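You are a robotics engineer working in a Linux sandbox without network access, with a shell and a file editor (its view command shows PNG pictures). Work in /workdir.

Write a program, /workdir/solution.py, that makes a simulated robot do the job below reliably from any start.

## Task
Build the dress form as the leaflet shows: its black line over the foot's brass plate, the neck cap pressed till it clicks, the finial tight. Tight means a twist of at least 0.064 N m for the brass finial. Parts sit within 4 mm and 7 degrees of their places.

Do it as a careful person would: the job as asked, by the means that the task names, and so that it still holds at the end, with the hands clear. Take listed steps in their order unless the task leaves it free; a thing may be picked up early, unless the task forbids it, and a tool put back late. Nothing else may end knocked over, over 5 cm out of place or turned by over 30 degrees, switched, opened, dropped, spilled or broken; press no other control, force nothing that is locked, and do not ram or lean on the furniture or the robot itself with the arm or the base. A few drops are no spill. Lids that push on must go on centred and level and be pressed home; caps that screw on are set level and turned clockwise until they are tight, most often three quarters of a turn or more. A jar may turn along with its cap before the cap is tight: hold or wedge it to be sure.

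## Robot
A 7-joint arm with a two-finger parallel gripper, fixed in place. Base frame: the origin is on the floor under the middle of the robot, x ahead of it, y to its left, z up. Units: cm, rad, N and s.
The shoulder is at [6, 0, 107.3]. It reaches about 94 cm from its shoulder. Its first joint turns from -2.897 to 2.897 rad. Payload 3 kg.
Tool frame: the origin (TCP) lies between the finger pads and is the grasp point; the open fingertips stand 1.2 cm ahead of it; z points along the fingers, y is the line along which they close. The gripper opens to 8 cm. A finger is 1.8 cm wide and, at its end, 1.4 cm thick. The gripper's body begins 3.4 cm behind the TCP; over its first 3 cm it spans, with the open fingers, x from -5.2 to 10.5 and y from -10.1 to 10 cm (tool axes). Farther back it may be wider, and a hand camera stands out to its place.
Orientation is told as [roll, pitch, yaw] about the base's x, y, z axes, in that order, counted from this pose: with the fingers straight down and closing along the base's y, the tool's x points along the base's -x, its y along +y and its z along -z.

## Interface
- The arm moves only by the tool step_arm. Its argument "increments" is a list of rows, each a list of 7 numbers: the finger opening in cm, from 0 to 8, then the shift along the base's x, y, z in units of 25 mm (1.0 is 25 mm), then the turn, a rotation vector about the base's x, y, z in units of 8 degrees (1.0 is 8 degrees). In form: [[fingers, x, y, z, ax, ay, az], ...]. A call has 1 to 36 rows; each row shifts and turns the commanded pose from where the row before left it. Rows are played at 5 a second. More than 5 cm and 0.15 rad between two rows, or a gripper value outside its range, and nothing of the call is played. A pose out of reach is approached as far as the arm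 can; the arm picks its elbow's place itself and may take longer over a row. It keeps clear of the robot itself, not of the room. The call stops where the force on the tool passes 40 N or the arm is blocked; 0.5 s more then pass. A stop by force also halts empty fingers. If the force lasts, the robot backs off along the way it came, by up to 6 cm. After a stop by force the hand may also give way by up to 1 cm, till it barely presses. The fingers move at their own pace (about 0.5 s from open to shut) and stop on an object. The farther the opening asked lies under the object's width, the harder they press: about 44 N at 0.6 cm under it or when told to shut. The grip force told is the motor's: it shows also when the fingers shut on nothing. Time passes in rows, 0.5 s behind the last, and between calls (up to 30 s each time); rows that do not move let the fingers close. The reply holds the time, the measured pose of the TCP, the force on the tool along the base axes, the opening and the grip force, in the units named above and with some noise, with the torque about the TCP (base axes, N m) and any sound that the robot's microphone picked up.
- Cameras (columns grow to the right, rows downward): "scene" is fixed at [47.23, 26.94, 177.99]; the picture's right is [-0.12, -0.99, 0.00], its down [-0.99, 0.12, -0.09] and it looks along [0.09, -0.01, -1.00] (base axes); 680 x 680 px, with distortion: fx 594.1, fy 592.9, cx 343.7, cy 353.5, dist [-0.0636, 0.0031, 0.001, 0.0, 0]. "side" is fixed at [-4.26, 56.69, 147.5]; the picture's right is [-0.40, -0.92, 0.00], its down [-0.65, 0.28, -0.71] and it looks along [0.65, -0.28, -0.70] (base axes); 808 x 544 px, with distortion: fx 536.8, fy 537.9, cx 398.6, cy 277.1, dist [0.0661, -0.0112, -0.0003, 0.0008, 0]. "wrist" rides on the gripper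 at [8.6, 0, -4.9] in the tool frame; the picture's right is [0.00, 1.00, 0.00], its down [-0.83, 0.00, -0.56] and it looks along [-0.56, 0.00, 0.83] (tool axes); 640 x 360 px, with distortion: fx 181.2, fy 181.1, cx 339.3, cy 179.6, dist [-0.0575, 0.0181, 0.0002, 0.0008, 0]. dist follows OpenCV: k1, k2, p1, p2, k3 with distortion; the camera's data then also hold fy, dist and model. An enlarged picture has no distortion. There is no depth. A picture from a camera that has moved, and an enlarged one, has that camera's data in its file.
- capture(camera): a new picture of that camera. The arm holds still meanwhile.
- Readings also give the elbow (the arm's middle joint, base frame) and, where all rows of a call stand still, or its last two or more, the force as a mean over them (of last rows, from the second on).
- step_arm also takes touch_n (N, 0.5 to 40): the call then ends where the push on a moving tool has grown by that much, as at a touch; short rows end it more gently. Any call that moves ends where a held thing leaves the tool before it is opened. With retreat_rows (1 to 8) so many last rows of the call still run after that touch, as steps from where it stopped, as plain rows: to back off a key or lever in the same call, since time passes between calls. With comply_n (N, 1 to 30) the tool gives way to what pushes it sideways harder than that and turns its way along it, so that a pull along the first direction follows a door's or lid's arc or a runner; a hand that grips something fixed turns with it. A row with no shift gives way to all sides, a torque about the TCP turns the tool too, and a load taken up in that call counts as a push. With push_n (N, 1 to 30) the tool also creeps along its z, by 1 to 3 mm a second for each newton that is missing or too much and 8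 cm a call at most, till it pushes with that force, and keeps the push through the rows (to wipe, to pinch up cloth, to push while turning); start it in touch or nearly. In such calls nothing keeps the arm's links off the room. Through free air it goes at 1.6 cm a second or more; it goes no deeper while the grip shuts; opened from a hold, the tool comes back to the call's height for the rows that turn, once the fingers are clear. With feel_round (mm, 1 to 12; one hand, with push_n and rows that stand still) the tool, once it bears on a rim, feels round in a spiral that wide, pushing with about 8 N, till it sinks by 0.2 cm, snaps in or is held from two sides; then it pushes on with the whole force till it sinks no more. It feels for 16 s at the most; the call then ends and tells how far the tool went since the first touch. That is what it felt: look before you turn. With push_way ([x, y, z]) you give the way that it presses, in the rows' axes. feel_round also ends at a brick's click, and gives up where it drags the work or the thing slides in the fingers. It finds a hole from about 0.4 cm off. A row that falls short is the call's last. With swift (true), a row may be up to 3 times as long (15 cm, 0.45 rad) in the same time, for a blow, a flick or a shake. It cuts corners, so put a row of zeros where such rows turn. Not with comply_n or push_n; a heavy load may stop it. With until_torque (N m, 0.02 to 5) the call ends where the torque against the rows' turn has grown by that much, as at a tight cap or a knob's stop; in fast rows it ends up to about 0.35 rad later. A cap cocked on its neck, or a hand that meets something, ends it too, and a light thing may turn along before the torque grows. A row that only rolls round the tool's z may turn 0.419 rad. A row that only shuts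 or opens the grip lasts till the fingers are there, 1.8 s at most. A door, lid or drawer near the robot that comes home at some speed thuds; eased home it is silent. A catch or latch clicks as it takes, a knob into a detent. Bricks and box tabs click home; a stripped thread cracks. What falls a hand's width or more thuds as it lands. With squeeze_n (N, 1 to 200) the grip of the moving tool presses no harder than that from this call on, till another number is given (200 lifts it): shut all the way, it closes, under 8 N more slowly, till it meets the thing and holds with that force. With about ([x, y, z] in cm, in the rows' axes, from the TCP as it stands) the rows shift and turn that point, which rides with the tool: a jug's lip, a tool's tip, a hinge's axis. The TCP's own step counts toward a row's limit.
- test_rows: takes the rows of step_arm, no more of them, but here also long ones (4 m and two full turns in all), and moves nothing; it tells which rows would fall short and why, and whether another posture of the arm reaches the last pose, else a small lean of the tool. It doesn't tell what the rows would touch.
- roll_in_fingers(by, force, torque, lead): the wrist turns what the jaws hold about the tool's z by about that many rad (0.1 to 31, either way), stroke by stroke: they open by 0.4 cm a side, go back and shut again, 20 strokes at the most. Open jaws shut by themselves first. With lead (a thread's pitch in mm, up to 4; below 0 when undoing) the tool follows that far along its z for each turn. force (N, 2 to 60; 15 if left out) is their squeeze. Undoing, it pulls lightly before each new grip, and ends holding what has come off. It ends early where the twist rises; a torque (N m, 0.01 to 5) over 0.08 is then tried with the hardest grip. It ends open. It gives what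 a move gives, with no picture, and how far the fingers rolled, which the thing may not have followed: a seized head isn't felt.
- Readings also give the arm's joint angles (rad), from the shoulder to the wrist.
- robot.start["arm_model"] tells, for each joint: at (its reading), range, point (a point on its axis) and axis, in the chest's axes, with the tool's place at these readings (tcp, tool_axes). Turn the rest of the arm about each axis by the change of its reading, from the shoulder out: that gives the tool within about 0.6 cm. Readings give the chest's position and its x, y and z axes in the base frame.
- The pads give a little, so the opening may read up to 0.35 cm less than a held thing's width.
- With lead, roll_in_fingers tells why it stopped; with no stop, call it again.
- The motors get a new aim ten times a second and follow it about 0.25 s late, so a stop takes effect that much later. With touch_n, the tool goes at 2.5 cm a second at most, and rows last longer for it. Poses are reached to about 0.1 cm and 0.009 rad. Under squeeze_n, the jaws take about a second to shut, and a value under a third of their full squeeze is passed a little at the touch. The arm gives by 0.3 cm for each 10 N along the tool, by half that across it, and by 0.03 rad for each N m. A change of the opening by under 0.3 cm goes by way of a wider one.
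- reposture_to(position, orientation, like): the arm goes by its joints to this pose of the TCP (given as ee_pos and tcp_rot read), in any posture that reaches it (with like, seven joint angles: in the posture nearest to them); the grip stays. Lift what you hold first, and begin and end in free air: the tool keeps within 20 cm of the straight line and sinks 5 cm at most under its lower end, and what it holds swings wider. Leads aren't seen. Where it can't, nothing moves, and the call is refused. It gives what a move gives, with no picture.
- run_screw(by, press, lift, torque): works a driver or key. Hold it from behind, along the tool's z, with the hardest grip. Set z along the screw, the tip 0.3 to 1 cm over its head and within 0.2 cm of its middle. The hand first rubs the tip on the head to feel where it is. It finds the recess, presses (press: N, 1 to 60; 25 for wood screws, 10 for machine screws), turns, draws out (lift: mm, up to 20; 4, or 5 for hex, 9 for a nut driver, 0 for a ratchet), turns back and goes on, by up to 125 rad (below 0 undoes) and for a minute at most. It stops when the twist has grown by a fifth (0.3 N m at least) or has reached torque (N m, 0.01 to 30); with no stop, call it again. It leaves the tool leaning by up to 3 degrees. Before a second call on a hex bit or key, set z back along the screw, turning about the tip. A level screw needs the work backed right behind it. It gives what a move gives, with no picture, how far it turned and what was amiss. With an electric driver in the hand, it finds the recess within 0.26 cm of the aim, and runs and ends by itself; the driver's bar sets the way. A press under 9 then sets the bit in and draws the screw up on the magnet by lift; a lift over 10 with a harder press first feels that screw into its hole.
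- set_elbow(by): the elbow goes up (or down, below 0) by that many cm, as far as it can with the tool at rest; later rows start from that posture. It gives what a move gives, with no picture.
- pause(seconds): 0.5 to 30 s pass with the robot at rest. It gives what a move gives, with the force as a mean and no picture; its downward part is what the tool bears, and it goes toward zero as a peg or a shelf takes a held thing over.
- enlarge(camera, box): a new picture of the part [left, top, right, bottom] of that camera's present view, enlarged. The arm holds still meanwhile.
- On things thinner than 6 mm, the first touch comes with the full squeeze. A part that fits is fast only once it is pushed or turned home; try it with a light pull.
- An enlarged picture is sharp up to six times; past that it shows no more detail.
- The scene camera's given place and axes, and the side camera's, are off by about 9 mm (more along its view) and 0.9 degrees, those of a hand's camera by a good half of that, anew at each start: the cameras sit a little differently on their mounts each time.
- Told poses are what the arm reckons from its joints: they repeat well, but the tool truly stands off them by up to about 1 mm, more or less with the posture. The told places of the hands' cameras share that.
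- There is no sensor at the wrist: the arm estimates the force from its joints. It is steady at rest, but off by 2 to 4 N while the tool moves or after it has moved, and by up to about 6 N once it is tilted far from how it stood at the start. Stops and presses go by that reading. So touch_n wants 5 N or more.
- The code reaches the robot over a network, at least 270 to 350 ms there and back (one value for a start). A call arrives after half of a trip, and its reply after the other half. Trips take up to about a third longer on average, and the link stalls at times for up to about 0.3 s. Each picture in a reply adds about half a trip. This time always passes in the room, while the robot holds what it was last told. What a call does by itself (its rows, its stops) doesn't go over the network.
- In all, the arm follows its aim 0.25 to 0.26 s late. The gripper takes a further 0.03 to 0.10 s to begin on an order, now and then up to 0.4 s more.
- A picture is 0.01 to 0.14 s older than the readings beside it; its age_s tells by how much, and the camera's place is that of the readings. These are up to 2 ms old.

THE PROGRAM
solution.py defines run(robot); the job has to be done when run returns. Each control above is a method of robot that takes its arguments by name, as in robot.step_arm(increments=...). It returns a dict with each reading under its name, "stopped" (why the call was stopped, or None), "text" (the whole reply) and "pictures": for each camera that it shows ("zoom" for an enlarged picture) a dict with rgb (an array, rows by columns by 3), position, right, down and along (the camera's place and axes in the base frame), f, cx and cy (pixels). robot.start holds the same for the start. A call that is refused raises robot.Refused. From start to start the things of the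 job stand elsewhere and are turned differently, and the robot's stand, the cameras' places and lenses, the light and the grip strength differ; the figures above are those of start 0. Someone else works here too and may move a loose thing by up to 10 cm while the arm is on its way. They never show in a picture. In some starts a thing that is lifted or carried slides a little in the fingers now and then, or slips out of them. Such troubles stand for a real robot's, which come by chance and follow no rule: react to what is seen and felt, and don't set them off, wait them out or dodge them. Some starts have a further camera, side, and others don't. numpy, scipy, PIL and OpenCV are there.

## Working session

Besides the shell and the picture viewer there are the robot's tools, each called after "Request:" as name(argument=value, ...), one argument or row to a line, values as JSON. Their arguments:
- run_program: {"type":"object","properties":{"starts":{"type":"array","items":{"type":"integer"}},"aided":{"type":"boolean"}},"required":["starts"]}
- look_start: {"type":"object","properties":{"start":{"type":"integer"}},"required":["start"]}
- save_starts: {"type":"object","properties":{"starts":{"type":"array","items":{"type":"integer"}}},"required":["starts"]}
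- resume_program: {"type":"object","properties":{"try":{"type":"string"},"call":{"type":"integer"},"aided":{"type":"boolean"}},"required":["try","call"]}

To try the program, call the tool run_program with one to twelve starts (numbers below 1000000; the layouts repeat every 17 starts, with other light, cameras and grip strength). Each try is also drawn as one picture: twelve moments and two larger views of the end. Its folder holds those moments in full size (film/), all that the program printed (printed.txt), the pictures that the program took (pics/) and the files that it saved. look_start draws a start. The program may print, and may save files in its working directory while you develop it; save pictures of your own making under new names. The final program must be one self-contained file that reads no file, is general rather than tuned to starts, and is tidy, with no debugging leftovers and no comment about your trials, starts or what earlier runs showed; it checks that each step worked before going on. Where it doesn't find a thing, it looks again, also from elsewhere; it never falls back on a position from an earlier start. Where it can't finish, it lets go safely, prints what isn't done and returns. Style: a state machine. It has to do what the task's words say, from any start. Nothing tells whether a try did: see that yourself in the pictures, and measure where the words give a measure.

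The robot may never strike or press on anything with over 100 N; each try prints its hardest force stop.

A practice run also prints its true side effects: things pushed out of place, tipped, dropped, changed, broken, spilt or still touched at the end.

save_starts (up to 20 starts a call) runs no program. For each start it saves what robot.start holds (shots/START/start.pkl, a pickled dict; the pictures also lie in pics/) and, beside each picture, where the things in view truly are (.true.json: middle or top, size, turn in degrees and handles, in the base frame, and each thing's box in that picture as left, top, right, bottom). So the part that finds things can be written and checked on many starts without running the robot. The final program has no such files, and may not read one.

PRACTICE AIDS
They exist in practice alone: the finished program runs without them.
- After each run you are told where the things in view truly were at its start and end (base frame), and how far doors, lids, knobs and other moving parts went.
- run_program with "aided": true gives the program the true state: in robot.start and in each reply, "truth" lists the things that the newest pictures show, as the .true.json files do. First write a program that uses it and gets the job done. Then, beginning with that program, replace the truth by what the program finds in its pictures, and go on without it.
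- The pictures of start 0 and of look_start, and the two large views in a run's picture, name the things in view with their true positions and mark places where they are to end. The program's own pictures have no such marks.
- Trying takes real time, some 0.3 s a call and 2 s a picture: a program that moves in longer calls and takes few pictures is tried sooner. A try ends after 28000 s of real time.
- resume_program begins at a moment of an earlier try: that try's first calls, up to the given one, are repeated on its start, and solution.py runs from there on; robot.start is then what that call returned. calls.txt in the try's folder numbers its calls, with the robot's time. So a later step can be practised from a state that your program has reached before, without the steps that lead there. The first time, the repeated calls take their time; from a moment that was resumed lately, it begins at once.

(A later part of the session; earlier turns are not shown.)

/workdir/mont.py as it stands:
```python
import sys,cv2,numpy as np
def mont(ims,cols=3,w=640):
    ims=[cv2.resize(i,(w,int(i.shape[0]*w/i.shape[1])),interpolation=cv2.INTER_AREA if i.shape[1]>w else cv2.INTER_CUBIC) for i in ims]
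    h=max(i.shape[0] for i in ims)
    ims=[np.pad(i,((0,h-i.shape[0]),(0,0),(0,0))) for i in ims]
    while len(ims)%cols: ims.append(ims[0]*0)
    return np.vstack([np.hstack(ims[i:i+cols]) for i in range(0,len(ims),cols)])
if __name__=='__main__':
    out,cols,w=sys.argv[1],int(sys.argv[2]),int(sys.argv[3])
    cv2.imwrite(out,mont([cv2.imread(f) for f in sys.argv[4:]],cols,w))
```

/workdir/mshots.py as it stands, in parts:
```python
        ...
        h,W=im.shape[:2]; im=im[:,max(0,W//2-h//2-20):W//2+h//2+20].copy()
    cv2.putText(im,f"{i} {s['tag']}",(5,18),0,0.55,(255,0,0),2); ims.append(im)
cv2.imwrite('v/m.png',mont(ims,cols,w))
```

```bash
cd /workdir; sed -e "s/\['stopped', 'text'.*//" -e "s/the force on the tool changed.*tool got//" runs/007_start7/printed.txt | grep -v ^STOPPED | cut -c1-420 | head -60; python3 - <<'EOF'
import pickle,cv2
from mont import mont
S=pickle.load(open('runs/007_start7/shots.pkl','rb'))
def m(f,out,cols,w,crop=False):
    ims=[]
    for i,s in enumerate(S):
        if f(s['tag']):
            im=s['pic']['rgb'][:,:,::-1].copy()
            if crop:
                h,W=im.shape[:2]; im=im[:,max(0,W//2-h//2-20):W//2+h//2+20].copy()
            cv2.putText(im,f"{i} {s['tag']}",(5,22),0,0.7,(255,0,0),2); ims.append(im)
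    cv2.imwrite(out,mont(ims,cols,w))
m(lambda t:t.endswith('side') or t.endswith('scene') or t=='hand','v/m.png',5,380,True)
m(lambda t:t.endswith('lifted') or t.endswith('above'),'v/m2.png',4,480)
EOF
```

```text
pin cushion grip {'stopped': None, 'clock': 13.7, 'ee_pos': [37.47, 24.96, 75.33], 'tcp_rot': [-0.002, 0.0, 0.67], 'contact_force': [1.1, -0.1, 1.3], 'wrist_torque': [-0.05, 0.07, 0.03], 'opening': 5.68, 'gripper_force': 10.2}
pin cushion touch {'stopped': "stopped in row 6: ", 'clock': 28.0, 'ee_pos': [63.07, 30.37, 77.69], 'tcp_rot': [0.002, 0.0, 0.866], 'contact_force': [-0.7, -0.7, 1.2], 'wrist_torque': [-0.16, 0.0, -0.12], 'opening': 5.68, 'gripper_force': 10.2} bottom 76.34 top was 76.4
pin cushion {'name': 'pin cushion', 'centre': [63.1, 30.3, 77.3], 'size': [5.8, 5.5, 1.9], 'yaw': 24.0, 'tilt': 0, 'foot_top_z': [76.4, 78.3]}
turned post grip {'stopped': None, 'clock': 46.3, 'ee_pos': [47.14, 41.43, 84.02], 'tcp_rot': [0.002, -0.004, 2.36], 'contact_force': [0.7, 0.0, 0.6], 'wrist_torque': [0.0, 0.02, -0.02], 'opening': 0.84, 'gripper_force': 34.0}
turned post touch {'stopped': "stopped in row 6: ", 'clock': 74.1, 'ee_pos': [63.04, 30.28, 85.39], 'tcp_rot': [0.003, 0.002, -0.386], 'contact_force': [0.5, -1.6, 0.4], 'wrist_torque': [0.12, 0.06, -0.11], 'opening': 0.84, 'gripper_force': 34.3} bottom 76.29 top was 76.4
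turned post feel clock: 92.3; ee_pos: [62.99, 30.27, 83.93]; tcp_rot: [0.013, -0.005, -0.368]; contact_force: [0.8, 0.7, 9.3]; mean force: [-0.35, -1.03, 7.86]; wrist_torque: [-0.05, 0.04, 0.08]; opening: 0.84; gripper_force: 33.9;  None 
turned post {'name': 'turned post', 'centre': [63.1, 30.3, 79.5], 'size': [1.8, 1.8, 9.4], 'yaw': 159.0, 'tilt': 0, 'foot_top_z': [74.8, 84.2]}
oval plate grip {'stopped': None, 'clock': 110.3, 'ee_pos': [23.83, 49.63, 77.12], 'tcp_rot': [0.0, -0.002, 0.485], 'contact_force': [0.3, -0.8, 0.4], 'wrist_torque': [-0.19, -0.04, -0.04], 'opening': 1.57, 'gripper_force': 34.1}
oval plate touch {'stopped': "stopped in row 12: ", 'clock': 139.2, 'ee_pos': [63.13, 30.37, 84.93], 'tcp_rot': [-0.004, 0.0, 2.752], 'contact_force': [0.2, 0.0, -0.3], 'wrist_torque': [-0.05, -0.01, -0.23], 'opening': 1.57, 'gripper_force': 33.8} bottom 82.63000000000001 top was 84.2
oval plate feel clock: 156.6; ee_pos: [63.15, 30.39, 84.9]; tcp_rot: [-0.003, 0.005, 2.759]; contact_force: [-1.6, -1.4, 8.7]; mean force: [-0.3, -0.58, 7.66]; wrist_torque: [-0.02, 0.07, -0.1]; opening: 1.57; gripper_force: 34.4;  None 
oval plate {'name': 'oval plate', 'centre': [63.2, 30.3, 84.0], 'size': [9.2, 6.2, 2.9], 'yaw': 158.0, 'tilt': 0, 'foot_top_z': [82.6, 85.5]}
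hip section grip {'stopped': None, 'clock': 175.8, 'ee_pos': [82.74, 17.91, 80.95], 'tcp_rot': [-0.005, 0.002, -0.059], 'contact_force': [1.0, -0.7, 1.1], 'wrist_torque': [-0.08, 0.09, -0.02], 'opening': 1.57, 'gripper_force': 34.0}
hip section touch {'stopped': "stopped in row 14: ", 'clock': 202.7, 'ee_pos': [63.19, 30.32, 89.64], 'tcp_rot': [-0.002, 0.002, 2.754], 'contact_force': [0.8, -0.1, 0.4], 'wrist_torque': [-0.06, -0.02, -0.07], 'opening': 1.57, 'gripper_force': 34.0} bottom 83.44 top was 85.5
hip section feel clock: 220.2; ee_pos: [63.14, 30.41, 89.61]; tcp_rot: [0.002, 0.005, 2.775]; contact_force: [0.6, -2.3, 7.3]; mean force: [0.25, -0.81, 7.31]; wrist_torque: [0.05, 0.18, 0.14]; opening: 1.57; gripper_force: 34.1;  None 
hip section {'name': 'hip section', 'centre': [63.0, 30.1, 86.9], 'size': [9.3, 6.4, 6.8], 'yaw': 159.0, 'tilt': 0, 'foot_top_z': [83.5, 90.3]}
waist section grip {'stopped': None, 'clock': 236.4, 'ee_pos': [55.81, 43.67, 80.85], 'tcp_rot': [0.0, -0.002, 2.433], 'contact_force': [0.5, -1.2, 1.0], 'wrist_torque': [-0.04, 0.16, 0.0], 'opening': 1.54, 'gripper_force': 33.8}
waist section touch {'stopped': "stopped in row 14: ", 'clock': 266.2, 'ee_pos': [63.21, 30.29, 94.31], 'tcp_rot': [0.002, -0.002, 2.759], 'contact_force': [0.8, -1.6, 1.0], 'wrist_torque': [0.1, 0.2, -0.05], 'opening': 1.54, 'gripper_force': 34.2} bottom 88.31 top was 90.3
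waist section feel clock: 283.7; ee_pos: [63.28, 30.35, 94.31]; tcp_rot: [0.004, -0.002, 2.761]; contact_force: [-0.6, -1.3, 6.1]; mean force: [0.19, -1.11, 7.26]; wrist_torque: [0.01, 0.2, 0.0]; opening: 1.54; gripper_force: 34.0;  None 
waist section {'name': 'waist section', 'centre': [63.1, 30.3, 91.6], 'size': [7.8, 5.5, 6.6], 'yaw': 158.0, 'tilt': 0, 'foot_top_z': [88.3, 94.9]}
bust section grip {'stopped': None, 'clock': 299.3, 'ee_pos': [78.99, 1.3, 80.42], 'tcp_rot': [0.0, -0.003, 1.92], 'contact_force': [-0.9, -1.4, 1.0], 'wrist_torque': [0.02, -0.14, -0.03], 'opening': 1.54, 'gripper_force': 33.5}
bust section touch {'stopped': "stopped in row 8: ", 'clock': 326.1, 'ee_pos': [63.19, 30.35, 100.3], 'tcp_rot': [0.0, -0.004, -0.382], 'contact_force': [0.6, -1.3, -0.7], 'wrist_torque': [-0.01, -0.01, -0.02], 'opening': 1.54, 'gripper_force': 34.3} bottom 94.7 top was 94.9
bust section feel clock: 344.5; ee_pos: [63.21, 30.42, 98.46]; tcp_rot: [0.004, -0.004, -0.403]; contact_force: [-0.1, -1.4, 8.9]; mean force: [0.39, -1.2, 6.45]; wrist_torque: [-0.1, 0.01, -0.18]; opening: 1.54; gripper_force: 33.9;  None 
bust section {'name': 'bust section', 'centre': [63.4, 30.6, 96.0], 'size': [8.7, 6.2, 6.2], 'yaw': 157.0, 'tilt': 0, 'foot_top_z': [92.9, 99.1]}
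shoulder section grip {'stopped': None, 'clock': 367.7, 'ee_pos': [34.37, 41.25, 79.99], 'tcp_rot': [0.005, -0.005, -2.939], 'contact_force': [0.9, -1.5, 0.5], 'wrist_torque': [0.11, 0.01, -0.09], 'opening': 2.55, 'gripper_force': 33.6}
shoulder section touch {'stopped': "stopped in row 14: ", 'clock': 399.0, 'ee_pos': [63.15, 30.31, 102.3], 'tcp_rot': [0.003, -0.002, 2.754], 'contact_force': [0.3, -1.7, -1.1], 'wrist_torque': [0.23, 0.18, 0.21], 'opening': 2.52, 'gripper_force': 33.5} bottom 97.1 top was 99.1
shoulder section feel clock: 416.4; ee_pos: [63.1, 30.31, 102.28]; tcp_rot: [0.002, 0.01, 2.78]; contact_force: [1.2, -0.6, 7.2]; mean force: [0.3, -1.58, 6.87]; wrist_torque: [-0.15, -0.01, 0.06]; opening: 2.52; gripper_force: 33.7;  None 
shoulder section {'name': 'shoulder section', 'centre': [63.2, 30.5, 100.4], 'size': [9.4, 5.6, 6.6], 'yaw': 160.0, 'tilt': 0, 'foot_top_z': [97.1, 103.7]}
neck cap grip {'stopped': None, 'clock': 436.6, 'ee_pos': [55.93, 15.28, 75.36], 'tcp_rot': [0.0, 0.0, 0.299], 'contact_force': [0.2, -1.8, -0.5], 'wrist_torque': [0.04, 0.06, 0.11], 'opening': 2.74, 'gripper_force': 33.8}
neck cap touch {'stopped': "stopped in row 9: ", 'clock': 461.8, 'ee_pos': [63.19, 30.41, 104.42], 'tcp_rot': [0.0, 0.0, 0.492], 'contact_force': [1.2, -0.6, 0.5], 'wrist_torque': [-0.12, 0.14, 0.09], 'opening': 2.74, 'gripper_force': 33.8} bottom 103.12 top was 103.7
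neck cap feel clock: 471.7; ee_pos: [63.58, 30.34, 104.13]; tcp_rot: [0.007, -0.009, 0.494]; contact_force: [0.0, -2.0, 1.3]; mean force: [0.59, -1.35, 8.03]; wrist_torque: [-0.09, -0.03, 0.11]; opening: 2.77; gripper_force: 34.5;  stopped in row 10: it sank and bears again, or is held from two sides; the commanded pose is now the measured one 
heard: snap
stopped in row 10: it sank and bears again, or is held from two sides; the commanded pose is now the measured one
neck cap {'name': 'neck cap', 'centre': [63.2, 30.4, 104.0], 'size': [2.9, 2.9, 2.3], 'yaw': -47.0, 'tilt': 0, 'foot_top_z': [102.9, 105.2]}
brass finial grip {'stopped': None, 'clock': 489.3, 'ee_pos': [66.85, 1.79, 76.47], 'tcp_rot': [0.0, 0.0, 0.028], 'contact_force': [1.7, -1.9, -1.0], 'wrist_torque': [0.02, 0.13, 0.04], 'opening': 2.18, 'gripper_force': 33.2}
brass finial touch {'stopped': "stopped in row 7: ", 'clock': 514.9, 'ee_pos': [63.14, 30.37, 106.61], 'tcp_rot': [0.0, 0.002, 0.232], 'contact_force': [1.0, -2.5, 0.7], 'wrist_torque': [0.12, -0.02, -0.04], 'opening': 2.18, 'gripper_force': 33.2} bottom 104.91 top was 105.2
brass finial feel clock: 532.4; ee_pos: [63.11, 30.5, 106.57]; tcp_rot: [0.0, -0.004, 0.232]; contact_force: [0.6, -2.7, 8.6]; mean force: [0.44, -1.77, 7.06]; wrist_torque: [-0.03, -0.05, 0.0]; opening: 2.18; gripper_force: 33.5;  None 
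clock: 591.5
ee_pos: [62.95, 30.53, 106.43]
tcp_rot: [0.015, -0.005, -1.169]
contact_force: [-0.1, -2.2, -0.6]
mean force: [0.28, -2.24, -0.94]
wrist_torque: [0.03, -0.02, 0.05]
opening: 3.53
gripper_force: 0.2
joint angles: [0.445, 0.295, 0.056, 1.696, -0.024, 1.136, 1.677]
elbow: [21.19, 7.82, 135.08]
chest position: [-0.0, 0.01, 107.29]
chest axes: [[1.0, 0.0, 0.0], [0.0, 1.0, 0.0], [0.0, 0.0, 1.0]]
fingers rolled: 17.104
strokes: 6
brass finial {'name': 'brass finial', 'centre': [63.1, 30.3, 106.1], 'size': [2.3, 2.3, 2.8], 'yaw': -23.0, 'tilt': 0, 'foot_top_z': [104.6, 107.5]}
```

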